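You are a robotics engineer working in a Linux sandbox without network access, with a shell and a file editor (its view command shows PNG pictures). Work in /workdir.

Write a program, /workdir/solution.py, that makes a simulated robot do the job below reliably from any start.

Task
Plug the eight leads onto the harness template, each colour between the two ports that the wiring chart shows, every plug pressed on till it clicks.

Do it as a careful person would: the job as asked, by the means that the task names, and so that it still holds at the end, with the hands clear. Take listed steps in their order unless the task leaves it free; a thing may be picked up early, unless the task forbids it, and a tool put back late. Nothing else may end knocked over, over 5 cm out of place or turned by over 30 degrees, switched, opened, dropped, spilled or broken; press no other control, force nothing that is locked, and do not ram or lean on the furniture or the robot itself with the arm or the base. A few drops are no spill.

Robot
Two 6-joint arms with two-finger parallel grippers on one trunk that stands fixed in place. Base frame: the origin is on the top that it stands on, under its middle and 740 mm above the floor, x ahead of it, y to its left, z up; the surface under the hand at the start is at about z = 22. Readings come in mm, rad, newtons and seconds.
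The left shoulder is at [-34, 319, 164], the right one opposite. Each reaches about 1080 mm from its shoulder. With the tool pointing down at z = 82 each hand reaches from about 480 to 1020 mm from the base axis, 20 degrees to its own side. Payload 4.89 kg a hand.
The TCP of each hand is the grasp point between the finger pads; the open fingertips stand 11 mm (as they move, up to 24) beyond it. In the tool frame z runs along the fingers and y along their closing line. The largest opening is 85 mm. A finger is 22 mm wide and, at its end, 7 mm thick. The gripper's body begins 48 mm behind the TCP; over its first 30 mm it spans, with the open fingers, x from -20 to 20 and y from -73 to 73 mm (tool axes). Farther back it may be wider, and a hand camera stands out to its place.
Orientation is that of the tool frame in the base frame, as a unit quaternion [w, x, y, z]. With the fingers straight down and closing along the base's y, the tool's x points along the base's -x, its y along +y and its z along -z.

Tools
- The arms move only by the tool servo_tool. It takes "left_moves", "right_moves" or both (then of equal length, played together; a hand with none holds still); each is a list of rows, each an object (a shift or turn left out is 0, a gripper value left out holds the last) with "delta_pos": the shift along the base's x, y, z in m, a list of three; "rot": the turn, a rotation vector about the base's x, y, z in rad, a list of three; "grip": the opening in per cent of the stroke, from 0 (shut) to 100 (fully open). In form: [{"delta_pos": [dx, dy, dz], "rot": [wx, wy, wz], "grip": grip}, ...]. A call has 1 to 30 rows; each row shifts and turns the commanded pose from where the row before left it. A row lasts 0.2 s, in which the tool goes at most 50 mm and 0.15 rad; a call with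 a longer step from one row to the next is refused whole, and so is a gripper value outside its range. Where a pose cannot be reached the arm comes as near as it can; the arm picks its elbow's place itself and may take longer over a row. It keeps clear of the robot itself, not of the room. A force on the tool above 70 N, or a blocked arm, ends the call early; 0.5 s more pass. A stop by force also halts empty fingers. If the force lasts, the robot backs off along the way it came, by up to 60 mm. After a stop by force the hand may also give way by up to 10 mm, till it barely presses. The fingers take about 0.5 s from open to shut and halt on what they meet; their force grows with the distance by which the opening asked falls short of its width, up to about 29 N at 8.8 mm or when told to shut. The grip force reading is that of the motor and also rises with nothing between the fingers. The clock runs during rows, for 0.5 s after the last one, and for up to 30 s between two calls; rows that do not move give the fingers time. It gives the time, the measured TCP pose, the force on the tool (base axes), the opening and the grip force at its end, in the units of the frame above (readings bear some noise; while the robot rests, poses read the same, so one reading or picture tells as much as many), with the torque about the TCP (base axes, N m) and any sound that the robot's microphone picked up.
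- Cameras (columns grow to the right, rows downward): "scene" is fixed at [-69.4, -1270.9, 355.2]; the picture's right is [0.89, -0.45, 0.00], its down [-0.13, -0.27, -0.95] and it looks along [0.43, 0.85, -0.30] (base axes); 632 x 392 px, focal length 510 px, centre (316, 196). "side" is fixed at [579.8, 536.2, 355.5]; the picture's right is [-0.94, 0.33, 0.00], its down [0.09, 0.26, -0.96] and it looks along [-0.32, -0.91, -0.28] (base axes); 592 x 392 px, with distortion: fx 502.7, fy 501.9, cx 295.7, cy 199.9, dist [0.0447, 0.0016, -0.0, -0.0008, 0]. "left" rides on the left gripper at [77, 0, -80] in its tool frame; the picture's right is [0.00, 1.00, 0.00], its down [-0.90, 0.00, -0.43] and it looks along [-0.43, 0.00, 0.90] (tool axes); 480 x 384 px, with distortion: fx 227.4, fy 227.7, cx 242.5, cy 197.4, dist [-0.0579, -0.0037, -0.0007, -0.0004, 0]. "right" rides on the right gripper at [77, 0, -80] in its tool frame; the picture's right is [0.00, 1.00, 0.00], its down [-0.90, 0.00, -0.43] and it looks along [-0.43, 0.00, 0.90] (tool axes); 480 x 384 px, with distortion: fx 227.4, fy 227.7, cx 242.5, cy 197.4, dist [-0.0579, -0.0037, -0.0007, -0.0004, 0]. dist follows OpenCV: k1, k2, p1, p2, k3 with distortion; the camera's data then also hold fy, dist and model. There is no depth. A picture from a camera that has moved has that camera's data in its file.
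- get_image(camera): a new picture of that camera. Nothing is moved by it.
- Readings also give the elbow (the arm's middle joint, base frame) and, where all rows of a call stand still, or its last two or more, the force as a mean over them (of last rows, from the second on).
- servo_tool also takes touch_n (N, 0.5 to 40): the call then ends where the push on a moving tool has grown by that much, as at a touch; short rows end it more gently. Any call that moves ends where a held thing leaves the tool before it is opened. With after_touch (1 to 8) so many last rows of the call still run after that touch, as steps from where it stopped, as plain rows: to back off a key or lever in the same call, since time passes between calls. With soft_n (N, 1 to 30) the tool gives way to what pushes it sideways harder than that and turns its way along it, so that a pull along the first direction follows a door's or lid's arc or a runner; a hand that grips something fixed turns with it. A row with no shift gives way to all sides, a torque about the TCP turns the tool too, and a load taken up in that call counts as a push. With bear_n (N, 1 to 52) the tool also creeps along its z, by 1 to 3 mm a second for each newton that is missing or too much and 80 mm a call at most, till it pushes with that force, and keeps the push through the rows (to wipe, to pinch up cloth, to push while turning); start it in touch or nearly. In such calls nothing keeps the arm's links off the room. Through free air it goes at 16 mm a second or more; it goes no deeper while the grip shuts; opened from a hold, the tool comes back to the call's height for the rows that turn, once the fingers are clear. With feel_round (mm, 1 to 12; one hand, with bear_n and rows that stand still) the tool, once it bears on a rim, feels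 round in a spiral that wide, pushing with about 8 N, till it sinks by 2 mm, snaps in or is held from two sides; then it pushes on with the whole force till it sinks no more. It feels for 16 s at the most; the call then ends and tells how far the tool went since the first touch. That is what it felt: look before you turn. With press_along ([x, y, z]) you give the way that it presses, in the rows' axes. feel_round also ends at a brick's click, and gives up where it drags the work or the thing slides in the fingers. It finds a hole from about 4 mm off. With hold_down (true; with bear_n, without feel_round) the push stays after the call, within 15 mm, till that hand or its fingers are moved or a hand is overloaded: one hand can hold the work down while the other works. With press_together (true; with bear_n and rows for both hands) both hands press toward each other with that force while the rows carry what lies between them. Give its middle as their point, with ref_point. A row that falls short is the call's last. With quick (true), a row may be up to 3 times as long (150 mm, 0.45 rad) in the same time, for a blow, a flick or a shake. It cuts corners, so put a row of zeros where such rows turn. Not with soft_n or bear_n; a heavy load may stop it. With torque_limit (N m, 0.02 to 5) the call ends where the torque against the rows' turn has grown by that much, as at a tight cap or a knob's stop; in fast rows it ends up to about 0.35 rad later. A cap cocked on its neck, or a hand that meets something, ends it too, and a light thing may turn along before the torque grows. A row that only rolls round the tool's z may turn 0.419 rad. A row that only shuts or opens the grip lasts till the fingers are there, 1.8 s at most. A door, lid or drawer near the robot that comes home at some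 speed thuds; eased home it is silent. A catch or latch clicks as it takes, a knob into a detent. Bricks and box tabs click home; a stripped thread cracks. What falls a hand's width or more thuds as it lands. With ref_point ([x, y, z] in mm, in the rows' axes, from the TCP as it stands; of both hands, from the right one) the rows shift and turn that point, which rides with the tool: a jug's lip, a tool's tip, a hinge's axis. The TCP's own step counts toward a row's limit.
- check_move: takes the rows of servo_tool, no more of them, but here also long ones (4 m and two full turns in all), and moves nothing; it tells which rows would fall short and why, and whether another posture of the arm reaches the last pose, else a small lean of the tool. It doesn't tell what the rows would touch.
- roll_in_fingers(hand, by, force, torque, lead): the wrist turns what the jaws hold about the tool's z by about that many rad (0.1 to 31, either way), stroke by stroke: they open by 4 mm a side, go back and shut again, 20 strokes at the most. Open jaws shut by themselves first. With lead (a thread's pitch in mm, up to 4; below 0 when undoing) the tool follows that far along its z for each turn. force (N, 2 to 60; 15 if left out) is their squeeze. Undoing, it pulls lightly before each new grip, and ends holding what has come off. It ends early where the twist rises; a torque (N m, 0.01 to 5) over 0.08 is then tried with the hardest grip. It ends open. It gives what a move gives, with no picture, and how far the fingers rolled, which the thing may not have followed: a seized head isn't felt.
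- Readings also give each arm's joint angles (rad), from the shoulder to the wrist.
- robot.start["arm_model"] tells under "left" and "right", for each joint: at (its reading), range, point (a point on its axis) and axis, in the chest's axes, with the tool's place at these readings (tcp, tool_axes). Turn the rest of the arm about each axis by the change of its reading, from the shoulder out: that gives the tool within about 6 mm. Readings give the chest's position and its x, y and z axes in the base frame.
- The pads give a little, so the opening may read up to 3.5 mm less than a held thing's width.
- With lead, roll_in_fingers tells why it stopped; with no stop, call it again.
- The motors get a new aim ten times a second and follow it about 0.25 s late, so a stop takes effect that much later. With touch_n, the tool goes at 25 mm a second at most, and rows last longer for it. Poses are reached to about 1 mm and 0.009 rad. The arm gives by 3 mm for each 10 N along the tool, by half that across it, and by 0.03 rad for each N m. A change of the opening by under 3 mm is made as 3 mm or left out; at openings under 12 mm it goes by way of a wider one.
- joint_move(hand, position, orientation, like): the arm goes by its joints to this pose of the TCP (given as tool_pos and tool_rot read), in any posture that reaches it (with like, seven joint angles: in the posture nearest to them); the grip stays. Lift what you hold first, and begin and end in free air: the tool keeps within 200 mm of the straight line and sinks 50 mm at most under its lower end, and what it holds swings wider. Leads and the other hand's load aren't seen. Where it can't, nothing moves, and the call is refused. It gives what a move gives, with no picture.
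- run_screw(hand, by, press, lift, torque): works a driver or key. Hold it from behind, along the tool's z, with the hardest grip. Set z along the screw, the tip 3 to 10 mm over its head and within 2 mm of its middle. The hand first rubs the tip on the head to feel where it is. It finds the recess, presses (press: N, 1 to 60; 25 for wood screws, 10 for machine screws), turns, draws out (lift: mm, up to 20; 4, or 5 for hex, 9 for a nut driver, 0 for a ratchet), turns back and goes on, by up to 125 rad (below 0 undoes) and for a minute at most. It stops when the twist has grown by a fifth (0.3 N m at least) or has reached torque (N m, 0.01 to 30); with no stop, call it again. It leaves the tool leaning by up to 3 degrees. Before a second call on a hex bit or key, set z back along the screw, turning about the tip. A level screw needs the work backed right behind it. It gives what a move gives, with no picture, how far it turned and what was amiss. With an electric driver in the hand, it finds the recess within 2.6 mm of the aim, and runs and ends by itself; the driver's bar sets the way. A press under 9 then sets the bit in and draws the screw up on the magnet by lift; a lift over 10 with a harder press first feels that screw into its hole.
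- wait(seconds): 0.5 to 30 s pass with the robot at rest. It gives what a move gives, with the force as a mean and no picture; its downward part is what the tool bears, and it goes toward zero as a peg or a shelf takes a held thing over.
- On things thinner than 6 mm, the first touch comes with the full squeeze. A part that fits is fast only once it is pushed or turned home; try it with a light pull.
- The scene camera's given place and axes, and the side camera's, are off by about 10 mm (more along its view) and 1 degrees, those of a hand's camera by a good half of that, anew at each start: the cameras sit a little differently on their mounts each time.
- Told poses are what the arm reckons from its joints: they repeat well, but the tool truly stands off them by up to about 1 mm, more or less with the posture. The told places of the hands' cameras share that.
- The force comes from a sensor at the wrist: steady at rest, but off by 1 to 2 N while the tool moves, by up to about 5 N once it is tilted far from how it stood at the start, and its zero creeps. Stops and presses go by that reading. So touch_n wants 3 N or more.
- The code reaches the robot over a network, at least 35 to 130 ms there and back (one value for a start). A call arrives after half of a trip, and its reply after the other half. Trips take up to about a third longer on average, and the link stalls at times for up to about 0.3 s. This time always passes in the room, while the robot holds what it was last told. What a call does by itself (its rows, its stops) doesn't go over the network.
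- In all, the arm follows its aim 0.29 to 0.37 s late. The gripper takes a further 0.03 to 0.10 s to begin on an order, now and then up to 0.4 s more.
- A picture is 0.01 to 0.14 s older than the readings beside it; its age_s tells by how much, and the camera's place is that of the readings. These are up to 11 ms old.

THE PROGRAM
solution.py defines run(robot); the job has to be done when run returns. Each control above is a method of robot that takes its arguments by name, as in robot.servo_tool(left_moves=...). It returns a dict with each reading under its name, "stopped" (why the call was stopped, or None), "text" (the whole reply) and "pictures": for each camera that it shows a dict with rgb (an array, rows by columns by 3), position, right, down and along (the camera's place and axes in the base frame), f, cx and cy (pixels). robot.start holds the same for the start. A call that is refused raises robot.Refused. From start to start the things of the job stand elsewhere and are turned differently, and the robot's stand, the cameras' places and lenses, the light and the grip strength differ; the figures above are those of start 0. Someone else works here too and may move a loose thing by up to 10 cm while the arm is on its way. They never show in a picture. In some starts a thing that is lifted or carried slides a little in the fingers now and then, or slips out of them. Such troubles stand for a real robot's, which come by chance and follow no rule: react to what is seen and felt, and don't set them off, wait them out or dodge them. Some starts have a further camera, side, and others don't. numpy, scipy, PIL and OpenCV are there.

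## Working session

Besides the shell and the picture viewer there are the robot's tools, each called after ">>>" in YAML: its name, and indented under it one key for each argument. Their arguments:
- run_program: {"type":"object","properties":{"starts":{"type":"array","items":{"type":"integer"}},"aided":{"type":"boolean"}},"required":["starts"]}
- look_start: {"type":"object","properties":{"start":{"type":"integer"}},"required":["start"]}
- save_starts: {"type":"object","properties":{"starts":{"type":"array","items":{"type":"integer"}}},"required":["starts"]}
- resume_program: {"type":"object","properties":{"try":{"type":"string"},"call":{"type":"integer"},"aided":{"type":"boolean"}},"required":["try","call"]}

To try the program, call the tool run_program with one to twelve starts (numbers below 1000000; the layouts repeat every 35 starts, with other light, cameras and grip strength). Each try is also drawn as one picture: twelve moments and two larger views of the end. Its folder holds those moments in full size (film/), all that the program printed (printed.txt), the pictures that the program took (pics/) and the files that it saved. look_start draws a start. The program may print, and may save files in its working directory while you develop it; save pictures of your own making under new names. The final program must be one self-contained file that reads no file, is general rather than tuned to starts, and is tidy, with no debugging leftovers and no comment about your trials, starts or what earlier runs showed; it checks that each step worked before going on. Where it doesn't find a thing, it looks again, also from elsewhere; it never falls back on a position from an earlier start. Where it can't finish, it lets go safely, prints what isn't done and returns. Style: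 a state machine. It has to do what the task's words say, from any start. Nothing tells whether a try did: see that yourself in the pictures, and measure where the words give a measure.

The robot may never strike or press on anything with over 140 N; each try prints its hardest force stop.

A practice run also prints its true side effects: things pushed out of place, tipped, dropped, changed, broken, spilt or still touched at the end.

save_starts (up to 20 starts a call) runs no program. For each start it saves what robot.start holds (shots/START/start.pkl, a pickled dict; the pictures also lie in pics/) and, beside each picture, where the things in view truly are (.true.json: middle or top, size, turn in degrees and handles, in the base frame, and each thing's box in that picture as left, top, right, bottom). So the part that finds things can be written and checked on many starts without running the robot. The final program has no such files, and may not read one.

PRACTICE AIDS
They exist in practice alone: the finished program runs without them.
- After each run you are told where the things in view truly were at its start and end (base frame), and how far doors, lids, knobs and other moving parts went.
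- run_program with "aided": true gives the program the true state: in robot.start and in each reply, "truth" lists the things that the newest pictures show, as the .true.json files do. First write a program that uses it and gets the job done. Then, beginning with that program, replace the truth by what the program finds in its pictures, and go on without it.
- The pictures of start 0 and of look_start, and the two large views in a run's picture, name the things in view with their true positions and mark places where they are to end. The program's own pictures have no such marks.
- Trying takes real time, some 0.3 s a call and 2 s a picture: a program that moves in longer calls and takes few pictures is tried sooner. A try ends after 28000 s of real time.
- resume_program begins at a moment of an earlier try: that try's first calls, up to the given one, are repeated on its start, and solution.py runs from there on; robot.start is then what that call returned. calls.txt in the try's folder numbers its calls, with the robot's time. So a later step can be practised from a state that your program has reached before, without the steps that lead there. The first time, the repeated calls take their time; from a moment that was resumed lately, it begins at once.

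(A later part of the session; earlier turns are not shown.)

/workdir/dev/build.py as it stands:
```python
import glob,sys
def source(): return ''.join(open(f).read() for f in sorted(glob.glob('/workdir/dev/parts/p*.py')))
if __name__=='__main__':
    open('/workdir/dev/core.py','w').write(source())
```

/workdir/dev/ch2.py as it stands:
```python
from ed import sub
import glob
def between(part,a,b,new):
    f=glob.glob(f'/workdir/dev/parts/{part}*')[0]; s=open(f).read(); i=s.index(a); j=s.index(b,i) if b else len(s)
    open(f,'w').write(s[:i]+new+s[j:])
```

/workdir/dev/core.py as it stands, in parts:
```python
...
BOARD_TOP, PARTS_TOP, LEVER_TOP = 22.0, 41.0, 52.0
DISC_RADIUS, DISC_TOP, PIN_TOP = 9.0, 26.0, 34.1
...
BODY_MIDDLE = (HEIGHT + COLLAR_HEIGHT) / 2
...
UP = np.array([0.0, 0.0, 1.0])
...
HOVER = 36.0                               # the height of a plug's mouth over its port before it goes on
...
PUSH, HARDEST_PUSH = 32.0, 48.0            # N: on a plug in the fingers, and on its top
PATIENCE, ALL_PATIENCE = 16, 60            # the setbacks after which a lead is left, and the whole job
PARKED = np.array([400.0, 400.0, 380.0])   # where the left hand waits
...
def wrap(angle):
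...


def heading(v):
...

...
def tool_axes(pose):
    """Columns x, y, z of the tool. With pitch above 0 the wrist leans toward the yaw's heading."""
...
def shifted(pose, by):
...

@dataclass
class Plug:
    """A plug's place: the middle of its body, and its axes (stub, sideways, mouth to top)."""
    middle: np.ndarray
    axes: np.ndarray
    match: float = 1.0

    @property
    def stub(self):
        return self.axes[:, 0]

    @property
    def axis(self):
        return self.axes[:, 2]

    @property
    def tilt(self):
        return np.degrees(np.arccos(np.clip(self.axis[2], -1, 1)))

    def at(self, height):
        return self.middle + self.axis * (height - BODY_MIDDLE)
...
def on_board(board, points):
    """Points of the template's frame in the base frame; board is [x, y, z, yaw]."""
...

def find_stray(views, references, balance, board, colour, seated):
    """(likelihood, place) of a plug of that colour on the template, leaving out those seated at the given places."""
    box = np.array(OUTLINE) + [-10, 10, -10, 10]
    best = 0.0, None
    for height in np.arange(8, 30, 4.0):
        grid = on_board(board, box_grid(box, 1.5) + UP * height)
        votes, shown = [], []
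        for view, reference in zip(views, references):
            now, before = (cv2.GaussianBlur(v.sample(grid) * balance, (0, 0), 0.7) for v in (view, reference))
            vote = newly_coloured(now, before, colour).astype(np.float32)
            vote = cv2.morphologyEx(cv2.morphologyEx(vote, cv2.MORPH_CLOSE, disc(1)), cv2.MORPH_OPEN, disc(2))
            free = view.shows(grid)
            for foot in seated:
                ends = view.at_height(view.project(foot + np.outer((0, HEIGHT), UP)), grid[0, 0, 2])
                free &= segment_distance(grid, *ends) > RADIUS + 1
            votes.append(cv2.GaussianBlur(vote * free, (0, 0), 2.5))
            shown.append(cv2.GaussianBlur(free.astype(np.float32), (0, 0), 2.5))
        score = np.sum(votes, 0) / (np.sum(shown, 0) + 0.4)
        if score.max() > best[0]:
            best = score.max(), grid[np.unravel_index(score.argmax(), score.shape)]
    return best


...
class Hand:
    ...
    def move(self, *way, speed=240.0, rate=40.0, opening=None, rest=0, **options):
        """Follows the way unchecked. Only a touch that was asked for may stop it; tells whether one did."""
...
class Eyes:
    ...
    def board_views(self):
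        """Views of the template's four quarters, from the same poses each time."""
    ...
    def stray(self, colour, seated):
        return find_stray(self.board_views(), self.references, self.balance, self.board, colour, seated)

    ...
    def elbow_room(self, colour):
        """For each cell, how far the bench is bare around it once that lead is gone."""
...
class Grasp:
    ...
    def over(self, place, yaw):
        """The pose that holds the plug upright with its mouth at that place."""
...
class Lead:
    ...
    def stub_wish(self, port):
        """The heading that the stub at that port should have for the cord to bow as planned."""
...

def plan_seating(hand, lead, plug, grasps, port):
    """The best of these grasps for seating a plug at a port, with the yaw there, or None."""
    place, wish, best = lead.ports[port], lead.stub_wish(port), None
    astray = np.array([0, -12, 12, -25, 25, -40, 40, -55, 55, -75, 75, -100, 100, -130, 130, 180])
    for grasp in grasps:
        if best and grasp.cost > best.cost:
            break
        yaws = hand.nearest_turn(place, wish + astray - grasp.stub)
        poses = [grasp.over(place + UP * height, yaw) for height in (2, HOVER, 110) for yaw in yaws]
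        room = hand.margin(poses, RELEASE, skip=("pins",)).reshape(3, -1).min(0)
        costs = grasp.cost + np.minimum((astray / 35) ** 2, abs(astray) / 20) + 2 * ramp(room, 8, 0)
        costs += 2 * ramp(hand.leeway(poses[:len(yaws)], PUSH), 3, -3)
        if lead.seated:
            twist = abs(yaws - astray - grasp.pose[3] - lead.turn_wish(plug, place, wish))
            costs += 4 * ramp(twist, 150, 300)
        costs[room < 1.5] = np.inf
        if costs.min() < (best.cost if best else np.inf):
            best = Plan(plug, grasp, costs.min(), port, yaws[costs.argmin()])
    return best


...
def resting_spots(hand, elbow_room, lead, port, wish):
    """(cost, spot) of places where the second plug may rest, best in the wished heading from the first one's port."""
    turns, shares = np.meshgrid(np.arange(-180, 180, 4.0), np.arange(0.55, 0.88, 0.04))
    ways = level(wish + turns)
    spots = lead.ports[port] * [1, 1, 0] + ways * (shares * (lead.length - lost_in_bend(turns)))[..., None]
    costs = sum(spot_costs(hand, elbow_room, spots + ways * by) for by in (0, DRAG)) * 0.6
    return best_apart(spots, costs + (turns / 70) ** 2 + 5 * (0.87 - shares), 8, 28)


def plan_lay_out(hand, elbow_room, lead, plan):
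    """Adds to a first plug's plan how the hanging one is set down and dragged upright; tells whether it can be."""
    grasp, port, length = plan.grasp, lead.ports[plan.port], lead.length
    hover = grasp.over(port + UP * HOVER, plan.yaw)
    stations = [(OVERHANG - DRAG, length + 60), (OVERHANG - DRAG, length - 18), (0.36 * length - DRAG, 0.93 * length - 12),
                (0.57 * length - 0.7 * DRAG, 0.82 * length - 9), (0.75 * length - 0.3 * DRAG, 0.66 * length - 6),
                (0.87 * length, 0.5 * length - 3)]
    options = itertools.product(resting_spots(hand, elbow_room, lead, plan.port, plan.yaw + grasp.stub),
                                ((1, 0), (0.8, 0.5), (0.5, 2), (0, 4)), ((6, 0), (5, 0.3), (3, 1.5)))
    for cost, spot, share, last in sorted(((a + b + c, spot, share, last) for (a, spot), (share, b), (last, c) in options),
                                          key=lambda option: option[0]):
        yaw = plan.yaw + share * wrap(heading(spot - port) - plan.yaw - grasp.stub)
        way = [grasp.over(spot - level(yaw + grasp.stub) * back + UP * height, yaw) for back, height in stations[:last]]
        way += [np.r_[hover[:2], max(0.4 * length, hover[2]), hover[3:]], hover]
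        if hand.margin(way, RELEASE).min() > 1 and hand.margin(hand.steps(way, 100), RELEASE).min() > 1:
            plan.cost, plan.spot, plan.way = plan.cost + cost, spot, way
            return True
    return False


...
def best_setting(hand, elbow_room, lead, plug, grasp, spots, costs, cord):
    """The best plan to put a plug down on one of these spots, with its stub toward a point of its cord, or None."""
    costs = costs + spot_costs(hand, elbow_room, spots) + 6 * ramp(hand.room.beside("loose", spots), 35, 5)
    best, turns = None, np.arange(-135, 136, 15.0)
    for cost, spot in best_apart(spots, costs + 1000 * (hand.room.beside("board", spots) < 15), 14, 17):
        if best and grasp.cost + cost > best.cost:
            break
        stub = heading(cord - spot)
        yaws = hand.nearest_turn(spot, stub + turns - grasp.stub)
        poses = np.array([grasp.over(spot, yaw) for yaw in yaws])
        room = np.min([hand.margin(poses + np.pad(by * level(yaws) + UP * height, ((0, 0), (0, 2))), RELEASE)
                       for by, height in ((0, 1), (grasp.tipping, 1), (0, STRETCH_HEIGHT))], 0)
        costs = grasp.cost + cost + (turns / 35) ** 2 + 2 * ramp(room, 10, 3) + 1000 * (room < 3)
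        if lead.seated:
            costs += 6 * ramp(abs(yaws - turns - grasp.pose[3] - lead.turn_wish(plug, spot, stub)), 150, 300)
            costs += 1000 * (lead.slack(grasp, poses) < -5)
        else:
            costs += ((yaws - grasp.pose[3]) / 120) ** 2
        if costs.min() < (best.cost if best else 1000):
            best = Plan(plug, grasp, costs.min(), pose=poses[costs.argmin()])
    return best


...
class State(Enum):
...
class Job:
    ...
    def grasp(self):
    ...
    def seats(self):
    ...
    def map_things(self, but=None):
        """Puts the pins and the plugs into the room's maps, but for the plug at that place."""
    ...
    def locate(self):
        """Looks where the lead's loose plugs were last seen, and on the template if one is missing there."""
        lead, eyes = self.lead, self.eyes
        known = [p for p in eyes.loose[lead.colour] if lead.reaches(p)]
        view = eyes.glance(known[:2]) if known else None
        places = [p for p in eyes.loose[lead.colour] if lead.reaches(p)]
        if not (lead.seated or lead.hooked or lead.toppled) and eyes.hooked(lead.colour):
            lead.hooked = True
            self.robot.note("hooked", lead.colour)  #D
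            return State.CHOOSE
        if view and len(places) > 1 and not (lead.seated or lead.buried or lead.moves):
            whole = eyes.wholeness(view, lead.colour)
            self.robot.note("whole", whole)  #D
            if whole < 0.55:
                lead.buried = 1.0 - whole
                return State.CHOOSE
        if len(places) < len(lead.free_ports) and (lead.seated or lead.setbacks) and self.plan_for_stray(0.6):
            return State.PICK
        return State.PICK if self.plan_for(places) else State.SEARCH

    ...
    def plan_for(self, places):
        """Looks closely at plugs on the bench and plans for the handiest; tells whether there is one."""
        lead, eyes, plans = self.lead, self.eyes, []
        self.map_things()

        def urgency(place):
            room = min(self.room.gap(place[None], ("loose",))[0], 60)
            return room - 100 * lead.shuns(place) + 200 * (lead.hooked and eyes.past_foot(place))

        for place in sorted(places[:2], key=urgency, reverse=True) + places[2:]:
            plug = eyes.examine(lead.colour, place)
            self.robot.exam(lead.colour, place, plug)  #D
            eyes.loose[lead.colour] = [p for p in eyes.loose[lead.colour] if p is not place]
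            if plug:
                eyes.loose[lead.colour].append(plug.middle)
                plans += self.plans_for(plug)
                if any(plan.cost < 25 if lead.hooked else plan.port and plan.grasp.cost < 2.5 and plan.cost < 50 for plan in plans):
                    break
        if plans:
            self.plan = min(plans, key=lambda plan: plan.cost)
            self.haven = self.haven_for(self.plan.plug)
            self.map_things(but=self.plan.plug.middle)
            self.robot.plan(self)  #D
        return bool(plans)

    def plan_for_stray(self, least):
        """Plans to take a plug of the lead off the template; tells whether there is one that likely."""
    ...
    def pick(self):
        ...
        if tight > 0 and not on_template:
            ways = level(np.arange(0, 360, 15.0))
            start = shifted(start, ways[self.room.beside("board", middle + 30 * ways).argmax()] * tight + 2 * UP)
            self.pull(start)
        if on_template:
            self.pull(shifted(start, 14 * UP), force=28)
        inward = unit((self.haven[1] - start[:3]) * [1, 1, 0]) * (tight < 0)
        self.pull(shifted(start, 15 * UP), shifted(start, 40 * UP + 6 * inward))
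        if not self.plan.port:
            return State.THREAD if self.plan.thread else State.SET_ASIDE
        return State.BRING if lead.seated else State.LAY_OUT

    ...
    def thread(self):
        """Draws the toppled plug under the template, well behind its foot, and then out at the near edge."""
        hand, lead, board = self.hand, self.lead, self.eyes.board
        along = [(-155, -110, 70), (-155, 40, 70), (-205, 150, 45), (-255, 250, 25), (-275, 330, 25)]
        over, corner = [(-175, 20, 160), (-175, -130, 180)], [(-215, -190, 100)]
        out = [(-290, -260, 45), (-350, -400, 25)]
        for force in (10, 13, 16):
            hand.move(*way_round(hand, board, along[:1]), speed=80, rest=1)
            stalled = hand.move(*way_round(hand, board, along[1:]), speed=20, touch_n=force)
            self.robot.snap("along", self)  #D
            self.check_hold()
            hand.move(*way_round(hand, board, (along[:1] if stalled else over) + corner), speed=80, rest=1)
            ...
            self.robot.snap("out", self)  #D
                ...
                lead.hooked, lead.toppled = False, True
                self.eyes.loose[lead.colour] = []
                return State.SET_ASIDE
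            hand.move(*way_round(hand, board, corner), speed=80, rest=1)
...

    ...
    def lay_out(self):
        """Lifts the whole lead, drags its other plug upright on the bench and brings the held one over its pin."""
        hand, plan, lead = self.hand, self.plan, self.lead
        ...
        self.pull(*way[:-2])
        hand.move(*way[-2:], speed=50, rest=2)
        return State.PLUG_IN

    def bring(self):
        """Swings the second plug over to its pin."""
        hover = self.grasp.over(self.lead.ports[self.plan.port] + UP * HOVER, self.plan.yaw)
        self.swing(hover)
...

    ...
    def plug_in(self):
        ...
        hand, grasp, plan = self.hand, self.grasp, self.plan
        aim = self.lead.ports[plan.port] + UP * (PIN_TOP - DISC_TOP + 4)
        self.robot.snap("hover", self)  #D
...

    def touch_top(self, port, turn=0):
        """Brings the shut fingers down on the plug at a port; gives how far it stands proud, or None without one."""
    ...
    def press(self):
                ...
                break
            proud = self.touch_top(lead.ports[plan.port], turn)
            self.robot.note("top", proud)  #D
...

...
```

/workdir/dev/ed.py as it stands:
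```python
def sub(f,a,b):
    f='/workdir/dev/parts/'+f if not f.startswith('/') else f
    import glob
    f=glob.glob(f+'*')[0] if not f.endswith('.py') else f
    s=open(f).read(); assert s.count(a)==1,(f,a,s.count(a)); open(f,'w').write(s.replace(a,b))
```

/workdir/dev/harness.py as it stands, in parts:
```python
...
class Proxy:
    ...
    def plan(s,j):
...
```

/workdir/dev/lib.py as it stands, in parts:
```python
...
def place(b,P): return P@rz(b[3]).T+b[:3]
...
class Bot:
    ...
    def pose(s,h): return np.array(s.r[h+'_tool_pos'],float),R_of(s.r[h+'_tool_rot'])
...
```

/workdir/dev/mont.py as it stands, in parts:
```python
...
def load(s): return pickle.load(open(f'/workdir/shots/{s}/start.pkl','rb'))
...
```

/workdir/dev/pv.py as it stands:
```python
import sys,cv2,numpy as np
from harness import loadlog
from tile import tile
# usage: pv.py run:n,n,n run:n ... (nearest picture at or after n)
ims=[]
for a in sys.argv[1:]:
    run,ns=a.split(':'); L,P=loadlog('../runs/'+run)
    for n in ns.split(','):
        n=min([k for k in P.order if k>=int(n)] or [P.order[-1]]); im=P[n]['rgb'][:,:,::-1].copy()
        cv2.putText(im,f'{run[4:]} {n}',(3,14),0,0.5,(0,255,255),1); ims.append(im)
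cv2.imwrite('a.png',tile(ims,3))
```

View /workdir/dev/a.png

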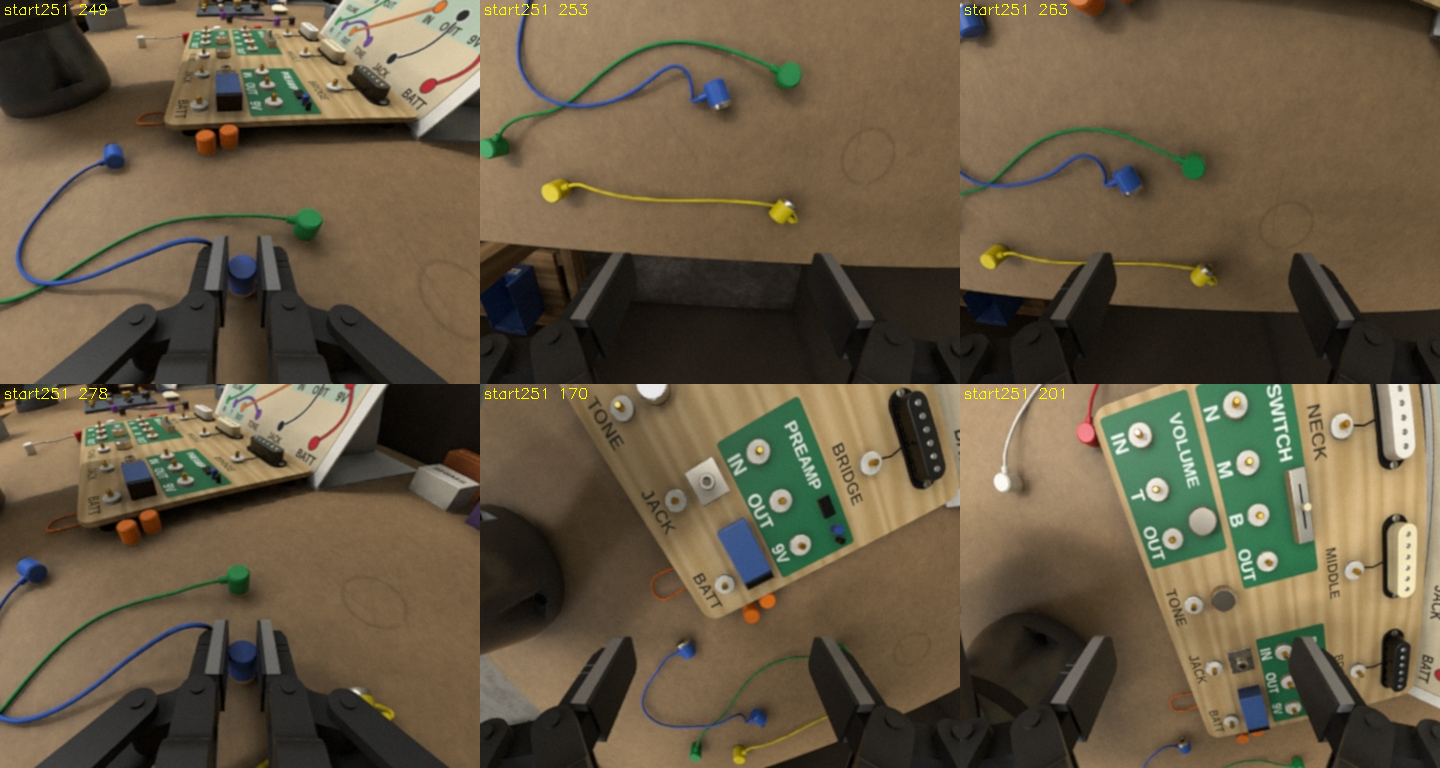

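```bash
cd /workdir/dev; for s in 181 217; do grep -n -A3 'stray blue 0.6' ../runs/035_start$s/trace.txt | cut -c1-220 | head -8; grep -B9 'stray blue 0.6' ../runs/035_start$s/trace.txt | grep pic | head -4; done; cat harness.py
```

```text
161:# stray blue 0.64 [ 231.9 -556.7   50.8]
162-# plan blue grasp [ 231.9 -556.7   41.     0.    20. ] op 36.0 beta 20.0 stub 0.0 cost 1.0 aside [ 253.5 -703.3    5.8   68.4   20. ] 4.04
163-# == PICK blue
164-121 237.6 16  [239.7, -556.1, 99.2] F [0.11, 0.61, 0.82] M [-0.16, 0.07, 0.09] op 36.1 0.0  
114 pic
116 pic
118 pic
120 pic
188:# stray blue 0.63 [ 231.3 -543.8   34.8]
189-# plan blue grasp [ 231.3 -543.8   28.2    0.    20. ] op 36.0 beta 20.0 stub 0.0 cost 2.02 aside [ 228.3 -710.3    5.8   59.    20. ] 5.29
190-# == PICK blue
191-137 255.7 16  [239.6, -543.3, 86.5] F [0.18, 0.16, 0.08] M [-0.1, 0.12, 0.03] op 36.0 0.0  
128 pic
130 pic
132 pic
134 pic
import pickle,time,sys,traceback,numpy as np
np.set_printoptions(suppress=True,precision=1,linewidth=220)
def desc(f):
    hd=lambda v:np.degrees(np.arctan2(v[1],v[0]))
    return 'none' if f is None else '%s t%.0f top%.0f stub%.0f/%.0f m%.2f %s'%(f.middle,f.tilt,hd(f.axis),hd(f.stub),np.degrees(np.arcsin(f.stub[2])),f.match,getattr(f,'results',[])[:3])
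LIMIT=5400
class Proxy:
    def __init__(s,robot):
        s._r=robot; s.t0=time.time(); s.start=robot.start; s.Refused=robot.Refused; s.n=0; s.log=[]; s.truth=robot.start.get('truth'); s.clock=0; s.f=open('trace.txt','w'); s.last=robot.start
    def __getattr__(s,name):
        def call(**k):
            if time.time()-s.t0>LIMIT or s.n>1800: raise RuntimeError('watchdog')
            s.n+=1; r=getattr(s._r,name)(**k); s.clock=r.get('clock',s.clock)
            if name=='get_image':
                s.truth=r.get('truth'); d=r['pictures'][k['camera']]; d['call']=s.n; d['cam']=k['camera']
                s.log.append(('pic',s.n,{a:b for a,b in d.items() if a!='rgb'},s.truth,{a:b for a,b in s.last.items() if a.startswith('right')}))
                print(s.n,'pic',file=s.f,flush=True)
            elif 'right_tool_pos' in r:
                s.last=r
                extra=[l[:300] for l in r['text'].split('\n') if not l.startswith(('left','right','chest','clock','stopped'))]
                print(s.n,r['clock'],len(k.get('right_moves',[])),{a:b for a,b in k.items() if 'moves' not in a} or '',r['right_tool_pos'],'F',r.get('right_mean force',r['right_contact_force']),'M',r['right_moment'],'op',r['right_opening'],r['right_grasp_force'],(r['stopped'] or '').replace('the force on the tool changed by as much as was asked','TOUCH').split('; the commanded')[0],extra or '',file=s.f,flush=True)
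            return r
        return call
    def note(s,*a,show=False):
        t=' '.join(str(round(float(x),2)) if isinstance(x,(float,np.floating)) else str(x) for x in a)
        print('#',t,file=s.f,flush=True)
        if show: print(t,flush=True)
        if a[0]=='!!' or a[:2]==('==','CHOOSE'): s.save()
    def trouble(s,*a):
        if isinstance(sys.exc_info()[1],(ValueError,IndexError)): print('CRASH',traceback.format_exc(),file=s.f,flush=True); print('CRASH',s.n,traceback.format_exc()[-300:])
        s.note('!!',*a,str(sys.exc_info()[1])[:150])
    def keep(s,tag,obj): s.log.append((tag,s.n,obj))
    def pics(s,n=1): return [e[1] for e in s.log if e[0]=='pic'][-n:]
    def exam(s,c,p,f):
        if f is not None: f.patches=None; f.results=[(round(r[0]),round(r[1].tilt)) for r in sorted(f.results,key=lambda r:r[0])]
        s.keep('exam',(c,p,s.pics(3),f)); s.note('exam',c,p,desc(f))
    def plan(s,j):
        g,p=j.grasp,j.plan; s.keep('plan',(j.lead.colour,p.plug,g,p))
        s.note('plan',j.lead.colour,'grasp',g.pose,'op',g.opening,'beta',g.pitch,'stub',g.stub,'cost',g.cost,*(('port',p.port,'yaw',p.yaw,'astray',(p.yaw+g.stub-j.lead.stub_wish(p.port)+180)%360-180,'cost',p.cost,'spot',p.spot) if p.port else ('aside',p.pose,p.cost)))
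    def snap(s,tag,j):
        j.hand.look(); s.keep('snap',(tag,j.lead and j.lead.colour,s.n,j.grasp,j.plan)); s.note('snap',tag,s.n)
    def plugs(s,c): return [t for t in s.truth or [] if t['name']==c+' plug']
    def save(s): pickle.dump(s.log,open('log.pkl','wb'))
def guarded(fn):
    def run(robot):
        R=Proxy(robot); t0=time.time(); c0=time.process_time()
        try: fn(R)
        except Exception: 
            t=traceback.format_exc(); print(t[-700:]); print(t,file=R.f,flush=True)
        R.note('real',round(time.time()-t0),'cpu',round(time.process_time()-c0),'sim',R.clock); R.save()
    return run
def loadlog(run):
    import cv2
    L=pickle.load(open(run+'/log.pkl','rb'))
    import glob,os
    files=sorted((f for f in glob.glob(run+'/pics/*_right.png') if int(os.path.basename(f).split('_')[0])>0),key=lambda f:int(os.path.basename(f).split('_')[0]))
    ents=[e for e in L if e[0]=='pic' and e[2]['cam']=='right']
    files=files[len(files)-len(ents):] if len(files)>len(ents) else files
    idx={e[1]:(e,f) for e,f in zip(ents,files)}
    class Pics(dict):
        order=[e[1] for e in ents]
        def __missing__(s,n):
            e,f=idx[n]; d=dict(e[2]); d['rgb']=cv2.imread(f)[:,:,::-1].copy(); d['truth']=e[3]; d['state']=e[4]; d['file']=f; s[n]=d; return d
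    return L,Pics()
def park(R):
    d=(np.array([400,400,380])-R.start['left_tool_pos'])/1000; n=int(np.linalg.norm(d)/.048)+1
    return R.servo_tool(left_moves=[{'delta_pos':list(d/n)}]*n)
```

```bash
cd /workdir/dev; python pv.py 035_start181:114,116,118 035_start217:128,130,132 && echo ok
```

```text
ok
```

View /workdir/dev/a.png

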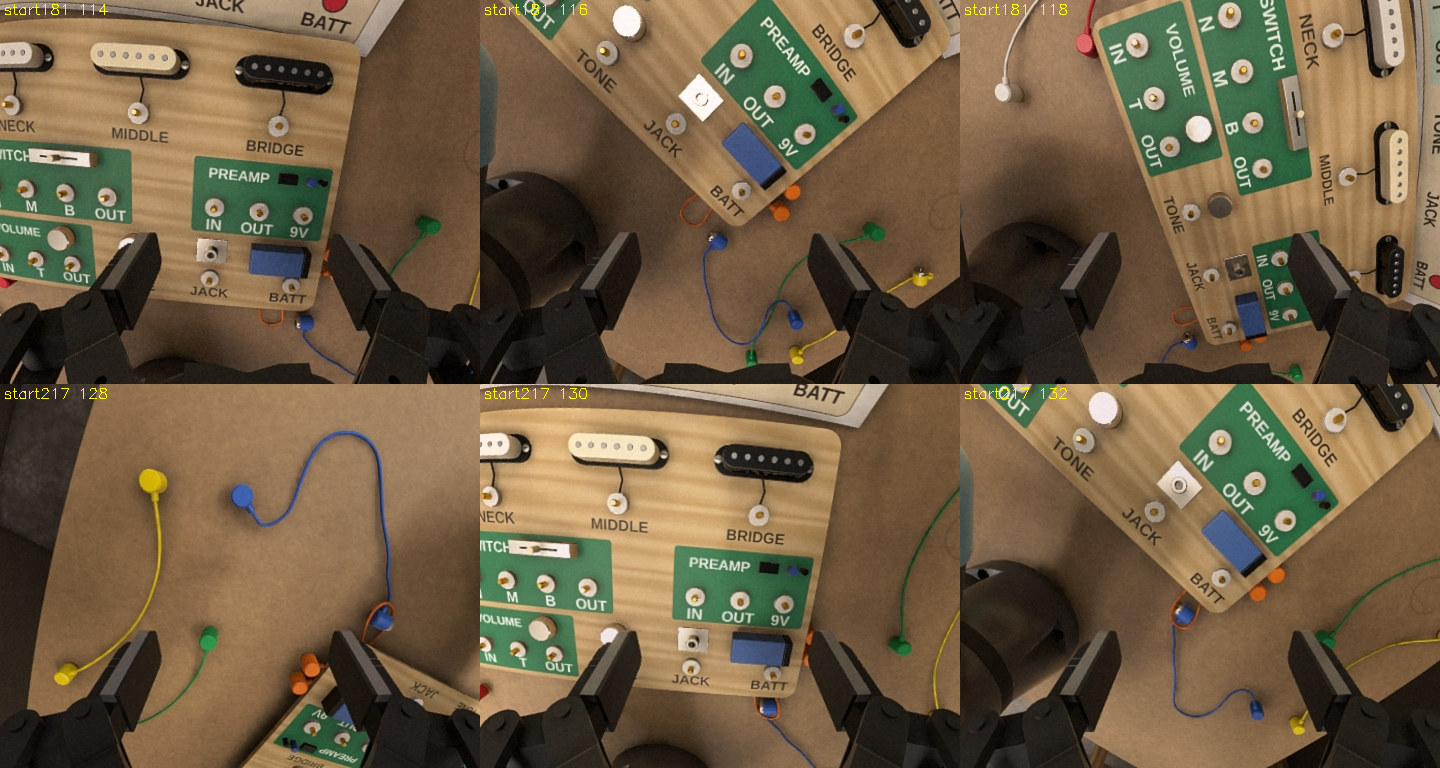

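```bash
cd /workdir/dev; cat > /tmp/e.py <<'EOF'
from ch2 import *
sub('p7','''                self.eyes.loose[lead.colour] = []
                return State.SET_ASIDE''','''                self.eyes.loose[lead.colour] = [on_board(board, (-160, -180, BODY_MIDDLE - BOARD_TOP))]
                return State.SET_ASIDE''')
sub('p7','''        if len(places) < len(lead.free_ports) and (lead.seated or lead.setbacks) and self.plan_for_stray(0.6):
            return State.PICK
        return State.PICK if self.plan_for(places) else State.SEARCH''','''        if len(places) < len(lead.free_ports):
            if (lead.seated or lead.setbacks) and self.plan_for_stray(0.6):
                return State.PICK
            if lead.moves > 1:
                return State.SEARCH
        return State.PICK if self.plan_for(places) else State.SEARCH''')
sub('p5','''        return find_stray(self.board_views(), self.references, self.balance, self.board, colour, seated)''',
'''        known = seated + [place * [1, 1, 0] for place in self.loose[colour]]
        return find_stray(self.board_views(), self.references, self.balance, self.board, colour, known)''')
sub('p3','''def find_stray(views, references, balance, board, colour, seated):
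    """(likelihood, place) of a plug of that colour on the template, leaving out those seated at the given places."""''','''def find_stray(views, references, balance, board, colour, known):
    """(likelihood, place) of a plug of that colour on the template, leaving out those that stand at known places."""''')
sub('p3','for foot in seated:','for foot in known:')
EOF
PYTHONPATH=$PYTHONPATH:. python /tmp/e.py; python build.py; python st1.py 034 | cut -c1-330
```

```text
== 034_start140 1226
   blue@41 S [-0] LAY(8,drawn) OK y0.42 - - - H - - [55x] L77 [57a] S [-15] OK
   white@186 S [0] LAY OK L37 [0x] L40 [57a] !SET_:one@245 L41 [58a] S [-15] OK
   green@296 S [0] LAY OK S [0] !PICK:down@334 S [0] !!!FORCE70@361 OK
   red@383 L26 L42 L47 L20 - [0x] L65 L20 [60a] L85 L35 [58a] L47 L37 [58a] L46 L27 [59a] !PICK:empty@543 L40 L40 [0x] y0.0 L32 [58a] S [15] LAY OK L89 [50a] !SET_:caught@644 L72 [51a] L47 [51a] L87 [49a] !PICK:empty@714 L-34 [0x] L-5 [58a] !PICK:empty@752 L-8 [59a] S [-15] OK
   yellow@806 L4 S [-0] LAY OK y0.14 - - - L7 L-10 - [52a] !PICK:empty@900 L87 [50a] !PICK:empty@915 L3 [59a] y0.13 - S [-0] OK
== 034_start142 623
   yellow@471 S [-0] LAY OK y0.29 H - H [55x] L74 [57a] L36 [66a] S [0] OK
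== 034_start145 1058
   yellow@161 S [0] LAY OK T132 [55x] y0.13 L25 [59a] y0.15 H - - [55x] y0.14 y0.13 !SEAR:at@313 y0.14 H [55x] y0.12 S [0] OK
   blue@390 L8 S [-0] LAY OK y0.37 - - - - - y0.39 !SEAR:at@482 y0.4 - - - y0.38 !SEAR:at@533
   orange@631 L60 S - - [0x] L77 [-35a] S [-0] LAY !LAY_:caught@732 y0.54 - S - - [0] LAY !LAY_:caught@795 y0.39 S [0] LAY OK L40 [58a] S [-15] OK
== 034_start146 905
   yellow@208 S [-0] LAY OK L0 [51a] !PICK:down@250 L16 [50a] !PICK:empty@265 L45 [49a] !PICK:empty@280 L45 [50a] !PICK:empty@295 L13 [58a] y0.15 L73 - - [65a] S [-0] !!!FORCE70@432 !PRES:click@433 y0.86 [0x] !PICK:empty@448 y0.86 [0x] !PICK:caught@464 S [-15] OK
== 034_start147 988
   orange@192 S [15] LAY OK S [0] !BRIN:caught@247 S [-0] OK
   black@403 L47 [0x] !PICK:down@413 y0.16 S [-0] LAY OK S [25] OK
   blue@645 S [60a] L-15 S [25] !LAY_:empty@689 - - L-18 L-15 - - !SEAR:at@742 y0.38 L-15 L-18 L-17 - - !SEAR:at@800 y0.38 L-16 L-16 L-13 - - !SEAR:at@858 y0.36 L-16 L-16 L-13 - - !SEAR:at@916 y0.37 L-16 L-18 L-15 - - !SEAR:at@974
== 034_start149 1133
   white@37 S [-0] LAY OK L79 [57a] L-77 [-35] !PICK:down@95 L42 [49a] L-69 [58a] !PICK:empty@134 L58 [49a] L73 [58a] !PICK:empty@172 L15 [49a] L34 [49a] S [0] OK
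   purple@358 L-18 [51a] S [-0] LAY OK L36 [0x] L59 [59a] S [-15] OK
   blue@656 S S [60a] S !LOCA:way@704 L26 - S [25] !LAY_:short@758 y0.42 L22 L20 L21 [-20x] !PICK:caught@814 !SET_:caught@816 L-11 [20x] !PICK:caught@831 !SET_:way@832 - L-4 [-20x] !PICK:caught@853 !SET_:caught@855 y0.35 L27 L26 L25 L8 [20x] !PICK:caught@911 !SET_:way@912 L22 - L23 - L22 - - !SEAR:at@973 y0.42 L23 L23 L7 L21 L-2
== 034_start151 914
   white@86 S [0] LAY OK L62 [50a] !SET_:caught@128 L61 [49a] L57 [49a] L35 [58a] S [-15] OK
   yellow@228 L0 S [0] LAY OK T59 [0x] L30 [66a] y0.21 H - - [55x] y0.21 L37 - - [0x] !SET_:caught@388 L64 [49a] L54 [50a] S [15] OK
   green@515 L-3 [63a] S [-0] LAY OK y0.19 H [60x] L42 [58a] !PICK:empty@602 y0.18 H [55x] L23 [58a] S [-0] OK
== 034_start154 704
   blue@132 S [-0] LAY(8,drawn) !!!FORCE70@156 OK S [-0] OK
   yellow@342 L-0 L1 [66a] L-3 L1 [58a] L-4 L3 [66a] L-4 L1 [66a] L1 L-3 [66a] S [0] LAY OK L14 [59a] S [0] OK
== 034_start156 1067
   red@184 L-11 [20x] L-21 T58 [65a] L-13 [0x] L-5 L69 [58a] y0.3 L-25 [65a] !PICK:down@297 y0.31 L25 [66a] L29 L-17 [59a] L30 L-20 [58a] !PICK:down@371 L20 L-18 [59a] L22 L-18 [58a] !PICK:down@417 L17 L-18 [66a]
   red@657 y0.0 L-18 L21 - L19 L-18 [59a] S [-15] LAY OK S [-15] !BRIN:one@760 !SET_:one@763 S [-15] OK
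   yellow@904 L-3 L-5 [65a] S [0] LAY OK y0.59 y0.58 [0x] !SET_:caught@1003 L82 [55a] T30 [0] OK
== 034_start157 658
   yellow@271 L-17 L-17 [66a] L-6 L10 [66a] L-13 S [-15] LAY OK L-13 [51a] !PICK:down@366 L-12 [59a] !PICK:down@379 L-12 [0x] L-10 [51a] S [-0] OK
== 034_start158 492
== 034_start159 697
   orange@481 L32 [59a] S [0] LAY OK L25 [51a] L5 [66a] S [-15] OK
```

```bash
cd /workdir/dev; cat > st3.py <<'EOF'
import sys,glob,re,pickle,numpy as np
import core
from core import *
rows=[]
for run in sys.argv[1:]:
  for d in sorted(glob.glob(f'../runs/{run}_start*')):
    try: L=pickle.load(open(d+'/log.pkl','rb'))
    except Exception as e: print(d,e); continue
    seated={}
    tr=open(d+'/trace.txt').read().splitlines()
    n=0; seats=[]
    for l in tr:
        if l[0].isdigit(): n=int(l.split()[0])
        if l.startswith('# seated'): seats.append((n,l.split()[2]))
    ev=[e for e in L if e[0] in('plan','exam','snap')]
    for i,e in enumerate(ev):
        if e[0]=='snap' and e[2][0]=='set' and e[2][3].lean:
            c=e[2][1]; g=e[2][3]; p=e[2][4]
            st=sum(1 for m,cc in seats if cc==c and m<e[1])
            at=p.pose[:3]+tool_axes(p.pose)@g.mouth
            nxt=[]
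            for f in ev[i+1:]:
                if f[0]=='plan': break
                if f[0]=='exam' and f[2][0]==c and f[2][3] is not None and np.linalg.norm((f[2][3].middle-at)[:2])<60: nxt.append(f[2][3])
            q=min(nxt,key=lambda q:np.linalg.norm((q.middle-at)[:2]),default=None)
            el=np.degrees(np.arcsin(p.plug.stub[2]))
            res='?' if q is None else 'S' if q.tilt<25 else 'L%.0f top%+.0f'%(np.degrees(np.arcsin(q.stub[2])),wrap(heading(q.axis)-p.pose[3]))
            rows.append((st,el,g.lean,p.stretch,res,d[8:],e[1],c))
for r in sorted(rows,key=lambda r:(r[0],r[1])): print('seated',r[0],'el %.0f'%r[1],*r[2:])
EOF
python st3.py 034
```

```text
seated 0 el -21 18 False ? 034_start156 231 red
seated 0 el -18 34 False S 034_start149 377 purple
seated 0 el -17 18 False L10 top+180 034_start157 296 yellow
seated 0 el -5 18 False S 034_start156 932 yellow
seated 0 el -4 18 False L-4 top-156 034_start154 421 yellow
seated 0 el -4 18 False L-3 top-139 034_start154 451 yellow
seated 0 el -3 18 False S 034_start154 478 yellow
seated 0 el -3 18 False S 034_start151 534 green
seated 0 el -3 26 False L-4 top-145 034_start154 394 yellow
seated 0 el 1 18 False L-3 top-145 034_start154 367 yellow
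seated 0 el 10 18 False S 034_start157 324 yellow
seated 0 el 17 18 False ? 034_start156 445 red
seated 0 el 20 26 False L22 top+155 034_start156 399 red
seated 0 el 21 26 False S 034_start156 719 red
seated 0 el 24 18 False S 034_start156 599 black
seated 0 el 25 18 False L29 top+160 034_start156 327 red
seated 0 el 29 26 False L30 top+163 034_start156 353 red
seated 0 el 32 26 False S 034_start140 597 red
seated 0 el 32 26 False S 034_start159 500 orange
seated 0 el 47 26 False L46 top-154 034_start140 523 red
seated 0 el 59 26 False S 034_start146 593 purple
seated 0 el 65 26 False L85 top+179 034_start140 469 red
seated 0 el 69 26 False L-25 top+100 034_start156 277 red
seated 0 el 85 26 False L47 top-104 034_start140 496 red
seated 1 el -20 26 True L-17 top-71 034_start156 853 green
seated 1 el -17 26 True S 034_start156 878 green
seated 1 el -16 26 True S 034_start146 866 blue
seated 1 el -10 18 True S 034_start145 1018 blue
seated 1 el -10 34 True S 034_start157 427 yellow
seated 1 el -8 26 True S 034_start140 777 red
seated 1 el -8 18 True S 034_start142 388 purple
seated 1 el -4 18 True S 034_start151 794 orange
seated 1 el 3 26 True S 034_start140 939 yellow
seated 1 el 4 26 True S 034_start159 171 yellow
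seated 1 el 5 18 True S 034_start159 580 orange
seated 1 el 8 18 True S 034_start156 548 purple
seated 1 el 10 26 True S 034_start159 331 blue
seated 1 el 12 26 True S 034_start140 1090 purple
seated 1 el 12 26 True S 034_start146 639 purple
seated 1 el 13 26 True L73 top-175 034_start146 319 yellow
seated 1 el 14 26 True S 034_start154 535 yellow
seated 1 el 15 18 True S 034_start145 133 white
seated 1 el 15 34 True L34 top-179 034_start149 197 white
seated 1 el 21 26 True S 034_start147 370 purple
seated 1 el 23 26 True S 034_start151 664 green
seated 1 el 25 26 True L12 top-52 034_start145 236 yellow
seated 1 el 25 34 True L5 top-168 034_start159 547 orange
seated 1 el 27 18 True S 034_start157 607 purple
seated 1 el 29 18 True S 034_start147 93 yellow
seated 1 el 30 18 True L5 top-38 034_start151 302 yellow
seated 1 el 30 34 True S 034_start145 937 purple
seated 1 el 34 34 True S 034_start149 221 white
seated 1 el 34 26 True S 034_start157 194 black
seated 1 el 35 26 True S 034_start151 201 white
seated 1 el 35 26 True S 034_start159 254 red
seated 1 el 36 18 True S 034_start142 583 yellow
seated 1 el 39 18 True S 034_start159 454 black
seated 1 el 40 26 True S 034_start145 858 orange
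seated 1 el 41 26 True S 034_start146 181 red
seated 1 el 41 26 True S 034_start140 270 white
seated 1 el 42 34 True L-69 top-142 034_start149 120 white
seated 1 el 47 34 True L87 top-141 034_start140 699 red
seated 1 el 47 34 True S 034_start154 610 purple
seated 1 el 49 18 True L29 top-156 034_start140 1189 black
seated 1 el 51 34 True S 034_start158 453 purple
seated 1 el 54 34 True S 034_start151 439 yellow
seated 1 el 56 26 True S 034_start151 874 purple
seated 1 el 57 34 True L35 top+63 034_start151 177 white
seated 1 el 58 34 True L73 top-6 034_start149 158 white
seated 1 el 59 26 True S 034_start149 447 purple
seated 1 el 61 34 True L57 top+179 034_start151 153 white
seated 1 el 62 18 True S 034_start156 151 white
seated 1 el 63 34 True S 034_start146 103 white
seated 1 el 63 18 True S 034_start159 90 white
seated 1 el 64 26 True S 034_start159 655 purple
seated 1 el 64 34 True L54 top+148 034_start151 415 yellow
seated 1 el 64 18 True S 034_start142 188 white
seated 1 el 72 34 True L47 top+164 034_start140 675 red
seated 1 el 73 34 True L80 top-179 034_start147 584 red
seated 1 el 73 18 True S 034_start146 363 yellow
seated 1 el 74 26 True L36 top-142 034_start142 559 yellow
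seated 1 el 75 26 True S 034_start154 103 red
seated 1 el 77 26 True S 034_start140 159 blue
seated 1 el 79 26 True L-77 top+160 034_start149 83 white
seated 1 el 80 18 True S 034_start149 578 yellow
```

```bash
cd /workdir/dev; grep -n "resting_spots\|plan_lay_out\|plan\.way\|plan\.spot" parts/*.py | cut -c1-190; grep -n "lead.moves > 1" parts/p7_job.py; cat dry.py
```

```text
parts/p6_plan.py:303:def resting_spots(hand, elbow_room, lead, port, wish):
parts/p6_plan.py:312:def plan_lay_out(hand, elbow_room, lead, plan):
parts/p6_plan.py:319:    options = itertools.product(resting_spots(hand, elbow_room, lead, plan.port, plan.yaw + grasp.stub),
parts/p6_plan.py:327:            plan.cost, plan.spot, plan.way = plan.cost + cost, spot, way
parts/p7_job.py:118:                rest = min(resting_spots(self.hand, elbow_room, lead, p, lead.stub_wish(p))[0][0] for p in lead.free_ports)
parts/p7_job.py:191:        plans = [plan for plan in plans if plan and (lead.seated or plan_lay_out(hand, elbow_room, lead, plan))]
parts/p7_job.py:249:        _, near = resting_spots(hand, elbow_room, lead, port, lead.stub_wish(port))[0]
parts/p7_job.py:409:        self.robot.note("layout", len(plan.way), "drawn" if self.haven[1] is other and others else "")  #D
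parts/p7_job.py:420:        high, down, *way = plan.way
parts/p7_job.py:425:        self.eyes.loose[lead.colour] = [plan.spot + UP * BODY_MIDDLE]
parts/p7_job.py:426:        self.haven = 0.65 * plan.spot + 0.35 * lead.ports[plan.port], plan.spot
147:            if lead.moves > 1:
from t12 import *
import sys,time,collections,traceback
WIRING=dict(red=('battery','preamp 9v'),black=('jack','preamp out'),orange=('preamp in','volume out'),purple=('tone','volume t'),green=('switch out','volume in'),blue=('bridge','switch b'),yellow=('middle','switch m'),white=('neck','switch n'))
class Fake:
    class Refused(Exception): pass
    def __init__(s,start,verbose):
        s.start=start; s.p=np.array(start['right_tool_pos'],float); w,x,y,z=start['right_tool_rot']; s.R=Rotation.from_quat([x,y,z,w]); s.op=85; s.t=0; s.v=verbose; s.lines=[]; s.pressing=False
    def servo_tool(s,right_moves=(),**k):
        for r in right_moves:
            d=np.array(r.get('delta_pos',[0,0,0]))*1000; w=np.array(r.get('rot',[0,0,0])); assert np.linalg.norm(d)<=50 and np.linalg.norm(w)<=.15
            s.p+=d; s.R=Rotation.from_rotvec(w)*s.R; s.t+=max(.2,np.linalg.norm(d)/25*('touch_n' in k))
            if 'grip' in r: s.op=r['grip']*.85 or (16 if 'rot' not in r else 0)
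        st=None; tx=''; s.t+=.6
        if 'feel_round' in k: s.p[2]-=8; st='it sank'; tx='heard: snap'; s.t+=7
        x,y,z,w=s.R.as_quat()
        return {'right_tool_pos':s.p.copy(),'right_tool_rot':[w,x,y,z],'right_opening':s.op,'right_contact_force':[0,0,0],'right_grasp_force':30,'stopped':st,'text':tx}
    def note(s,*a,**k):
        t=' '.join(str(round(float(x),1)) if isinstance(x,(float,np.floating)) else str(x) for x in a); s.lines.append(t)
        if s.v or a[0]=='!!': print(t)
    def keep(s,*a): pass
    snap=keep; exam=keep
    def trouble(s,*a): s.note('!!',*a,sys.exc_info()[1])
    def pics(s,n): return []
    def plan(s,j): s.note('plan',j.plan.plug.middle,j.plan.plug.tilt,j.grasp.pose,j.grasp.cover,j.grasp.pitch,round(j.plan.cost,1),*((j.plan.port,round(j.plan.yaw),j.plan.spot) if j.plan.port else (j.plan.pose,)))
def setup(run,verbose=False):
    s=int(run.split('start')[1]); H,E,L,P=world(s,'../runs/'+run)
    sv=[e for e in L if e[0]=='survey'][0]; ns=[n for n in P.order if n<=sv[1]][-7:]
    R=Fake(H.robot.start,verbose); H.robot=R
    it=iter(ns); lf=E.look_from; E.look_from=lambda *a,**k: View(P[next(it)],H.mount); E.bench[:]=False; E.loose={c:[] for c in COLOURS}; del H.room.layers['clutter']; E.survey()
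    E.look_from=lambda pose,lowest=70.: H.travel(pose,opening=STROKE,lowest=lowest,rest=1)
    J=Job(R); J.hand,J.eyes,J.room=H,E,H.room
    E.stray=lambda *a:(0,None); E.wiring=WIRING; E.find_wiring=lambda:None; E.survey=lambda:None
    J.make_room=lambda:State.READ_CHART
    return J,H,E,R
def dry(run,seed,verbose=False,plying=.4):
    rng=np.random.default_rng(seed); J,H,E,R=setup(run,verbose)
    E.scan=lambda v:None
    def examine(colour,place):
        import core; keep=core.fit_plug; core.fit_plug=lambda *a:None
        try: Eyes.examine(E,colour,place)
        finally: core.fit_plug=keep
        l=J.lead; h=heading(l.anchor-place)+rng.normal()*30 if l.seated else rng.uniform(0,360)
        if rng.random()>(plying if not l.moves or J.grasp.cover else 1): return Plug(place*[1,1,0]+12*UP,plug_axes(level(h),UP))
        if l.moves and not J.grasp.cover: return Plug(place*[1,1,0]+8*UP,spin(J.set_yaw-J.grasp.pose[3])@J.plan.plug.axes)
        a=level(h+rng.choice([-90,90])); r=np.radians(rng.choice([-20,10,40,80]))
        return Plug(place*[1,1,0]+8*UP,plug_axes(level(h)*np.cos(r)+UP*np.sin(r),a))
    E.examine=examine; sa=J.set_aside
    def set_aside():
        r=sa(); J.set_yaw=H.pose[3]; return r
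    J.set_aside=set_aside
    t=time.time(); J.run(); c=collections.Counter(l.split()[1] for l in R.lines if l.startswith('=='))
    print(run,seed,'cpu',round(time.time()-t),'sim',round(R.t),'aside',c['SET_ASIDE'],[l.split()[2][:3] for l in R.lines if l.startswith('== LAY')],[l.split()[-9:] and l for l in R.lines if l.startswith('plan') and ' 0.0 0 ' in l][:0],collections.Counter(l.split('] ')[2].split()[0]+'/'+l.split('] ')[2].split()[1] for l in R.lines if l.startswith('plan') and l.split('] ')[1].startswith('90')))
if __name__=='__main__':
    for s in sys.argv[2:]: dry('013_start'+s,int(sys.argv[1]),len(sys.argv)==3)
```

```bash
cd /workdir/dev; cp -r parts parts_035; cat > /tmp/e.py <<'EOF'
from ch2 import *
between('p6','@dataclass\nclass Plan:','def plan_seating','''@dataclass
class Plan:
    """What to do with a plug: bring it to a place with that yaw, and there seat it at a port or put it down."""
    plug: Plug
    grasp: Grasp
    cost: float
    place: np.ndarray
    yaw: float
    port: str = None
    stretch: bool = False     # whether the cord is pulled straight first
    thread: bool = False      # whether the lead's other plug is drawn through under the template first
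    spot: np.ndarray = None   # where the lead's other plug is to rest till its turn
    way: list = None          # the way on which it is set there

    @property
    def pose(self):
        return self.grasp.over(self.place, self.yaw)


''')
sub('p6','best = Plan(plug, grasp, costs.min(), port, yaws[costs.argmin()])','best = Plan(plug, grasp, costs.min(), place, yaws[costs.argmin()], port)')
sub('p6','best = Plan(plug, grasp, costs.min(), pose=poses[costs.argmin()])','best = Plan(plug, grasp, costs.min(), spot, yaws[costs.argmin()])')
sub('p6','''def resting_spots(hand, elbow_room, lead, port, wish):
    """(cost, spot) of places where the second plug may rest, best in the wished heading from the first one's port."""''','''def resting_spots(hand, elbow_room, lead, place, wish):
    """(cost, spot) of places where the second plug may rest, best in the wished heading from the first one's place."""''')
sub('p6','spots = lead.ports[port] * [1, 1, 0] + ways *','spots = place * [1, 1, 0] + ways *')
sub('p6','''    grasp, port, length = plan.grasp, lead.ports[plan.port], lead.length
    hover = grasp.over(port + UP * HOVER, plan.yaw)''','''    grasp, length, hover = plan.grasp, lead.length, shifted(plan.pose, UP * HOVER)''')
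sub('p6','resting_spots(hand, elbow_room, lead, plan.port, plan.yaw + grasp.stub)','resting_spots(hand, elbow_room, lead, plan.place, plan.yaw + grasp.stub)')
sub('p6','wrap(heading(spot - port) - plan.yaw - grasp.stub)','wrap(heading(spot - plan.place) - plan.yaw - grasp.stub)')
sub('p7','''                rest = min(resting_spots(self.hand, elbow_room, lead, p, lead.stub_wish(p))[0][0] for p in lead.free_ports)''',
'''                rest = min(resting_spots(self.hand, elbow_room, lead, lead.ports[port], lead.stub_wish(port))[0][0]
                           for port in lead.free_ports)''')
sub('p7','resting_spots(hand, elbow_room, lead, port, lead.stub_wish(port))[0]','resting_spots(hand, elbow_room, lead, lead.ports[port], lead.stub_wish(port))[0]')
sub('p7','0.35 * lead.ports[plan.port], plan.spot','0.35 * plan.place, plan.spot')
sub('p7','''        hand.move(*way[-2:], speed=50, rest=2)
        return State.PLUG_IN''','''        hand.move(*way[-2:], speed=50, rest=2)
        return State.PLUG_IN if plan.port else State.SET_ASIDE''')
sub('p7','"""Lifts the whole lead, drags its other plug upright on the bench and brings the held one over its pin."""','"""Lifts the whole lead, drags its other plug upright on the bench and brings the held one over its place."""')
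sub('p7','''        if not self.plan.port:
            return State.THREAD if self.plan.thread else State.SET_ASIDE
        return State.BRING if lead.seated else State.LAY_OUT''','''        if self.plan.way:
            return State.LAY_OUT
        return State.BRING if self.plan.port else State.THREAD if self.plan.thread else State.SET_ASIDE''')
sub('p7','''            self.map_things(but=self.plan.plug.middle)
            self.robot.plan(self)  #D''','''            self.map_things(but=self.plan.plug.middle)
            if self.grasp.lean and lead.moves and not lead.seated:
                # A twist in the cord topples the plug again unless the lead has hung free.
                plan_lay_out(self.hand, eyes.elbow_room(lead.colour), lead, self.plan)
            self.robot.plan(self)  #D''')
sub('p7','''        hover = self.grasp.over(self.lead.ports[self.plan.port] + UP * HOVER, self.plan.yaw)''','''        hover = shifted(self.plan.pose, UP * HOVER)''')
sub('p7','aim = self.lead.ports[plan.port] + UP * (PIN_TOP','aim = plan.place + UP * (PIN_TOP')
sub('p7','proud = self.touch_top(lead.ports[plan.port], turn)','proud = self.touch_top(plan.place, turn)')
sub('p1','PATIENCE, ALL_PATIENCE = 16, 60 ','PATIENCE, ALL_PATIENCE = 20, 70 ')
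EOF
PYTHONPATH=$PYTHONPATH:. python /tmp/e.py; python build.py; sed -i "s/('aside',p.pose,p.cost)))/('aside',p.pose,p.cost,'relay' if p.way else '')))/" harness.py; timeout 550 python dry.py 1 2 17 2>&1 | cut -c1-300 | tail -20
```

```text
All eight leads are plugged on.
013_start2 1 cpu 22 sim 1174 aside 6 ['red', 'whi', 'bla', 'ora', 'pur', 'yel', 'gre', 'blu'] [] Counter({'4.0/58.0': 4, '4.0/66.0': 2})
All eight leads are plugged on.
013_start17 1 cpu 23 sim 1182 aside 6 ['red', 'whi', 'yel', 'bla', 'ora', 'pur', 'gre', 'blu'] [] Counter({'4.0/66.0': 2, '4.0/58.0': 2, '4.0/50.0': 2})
```

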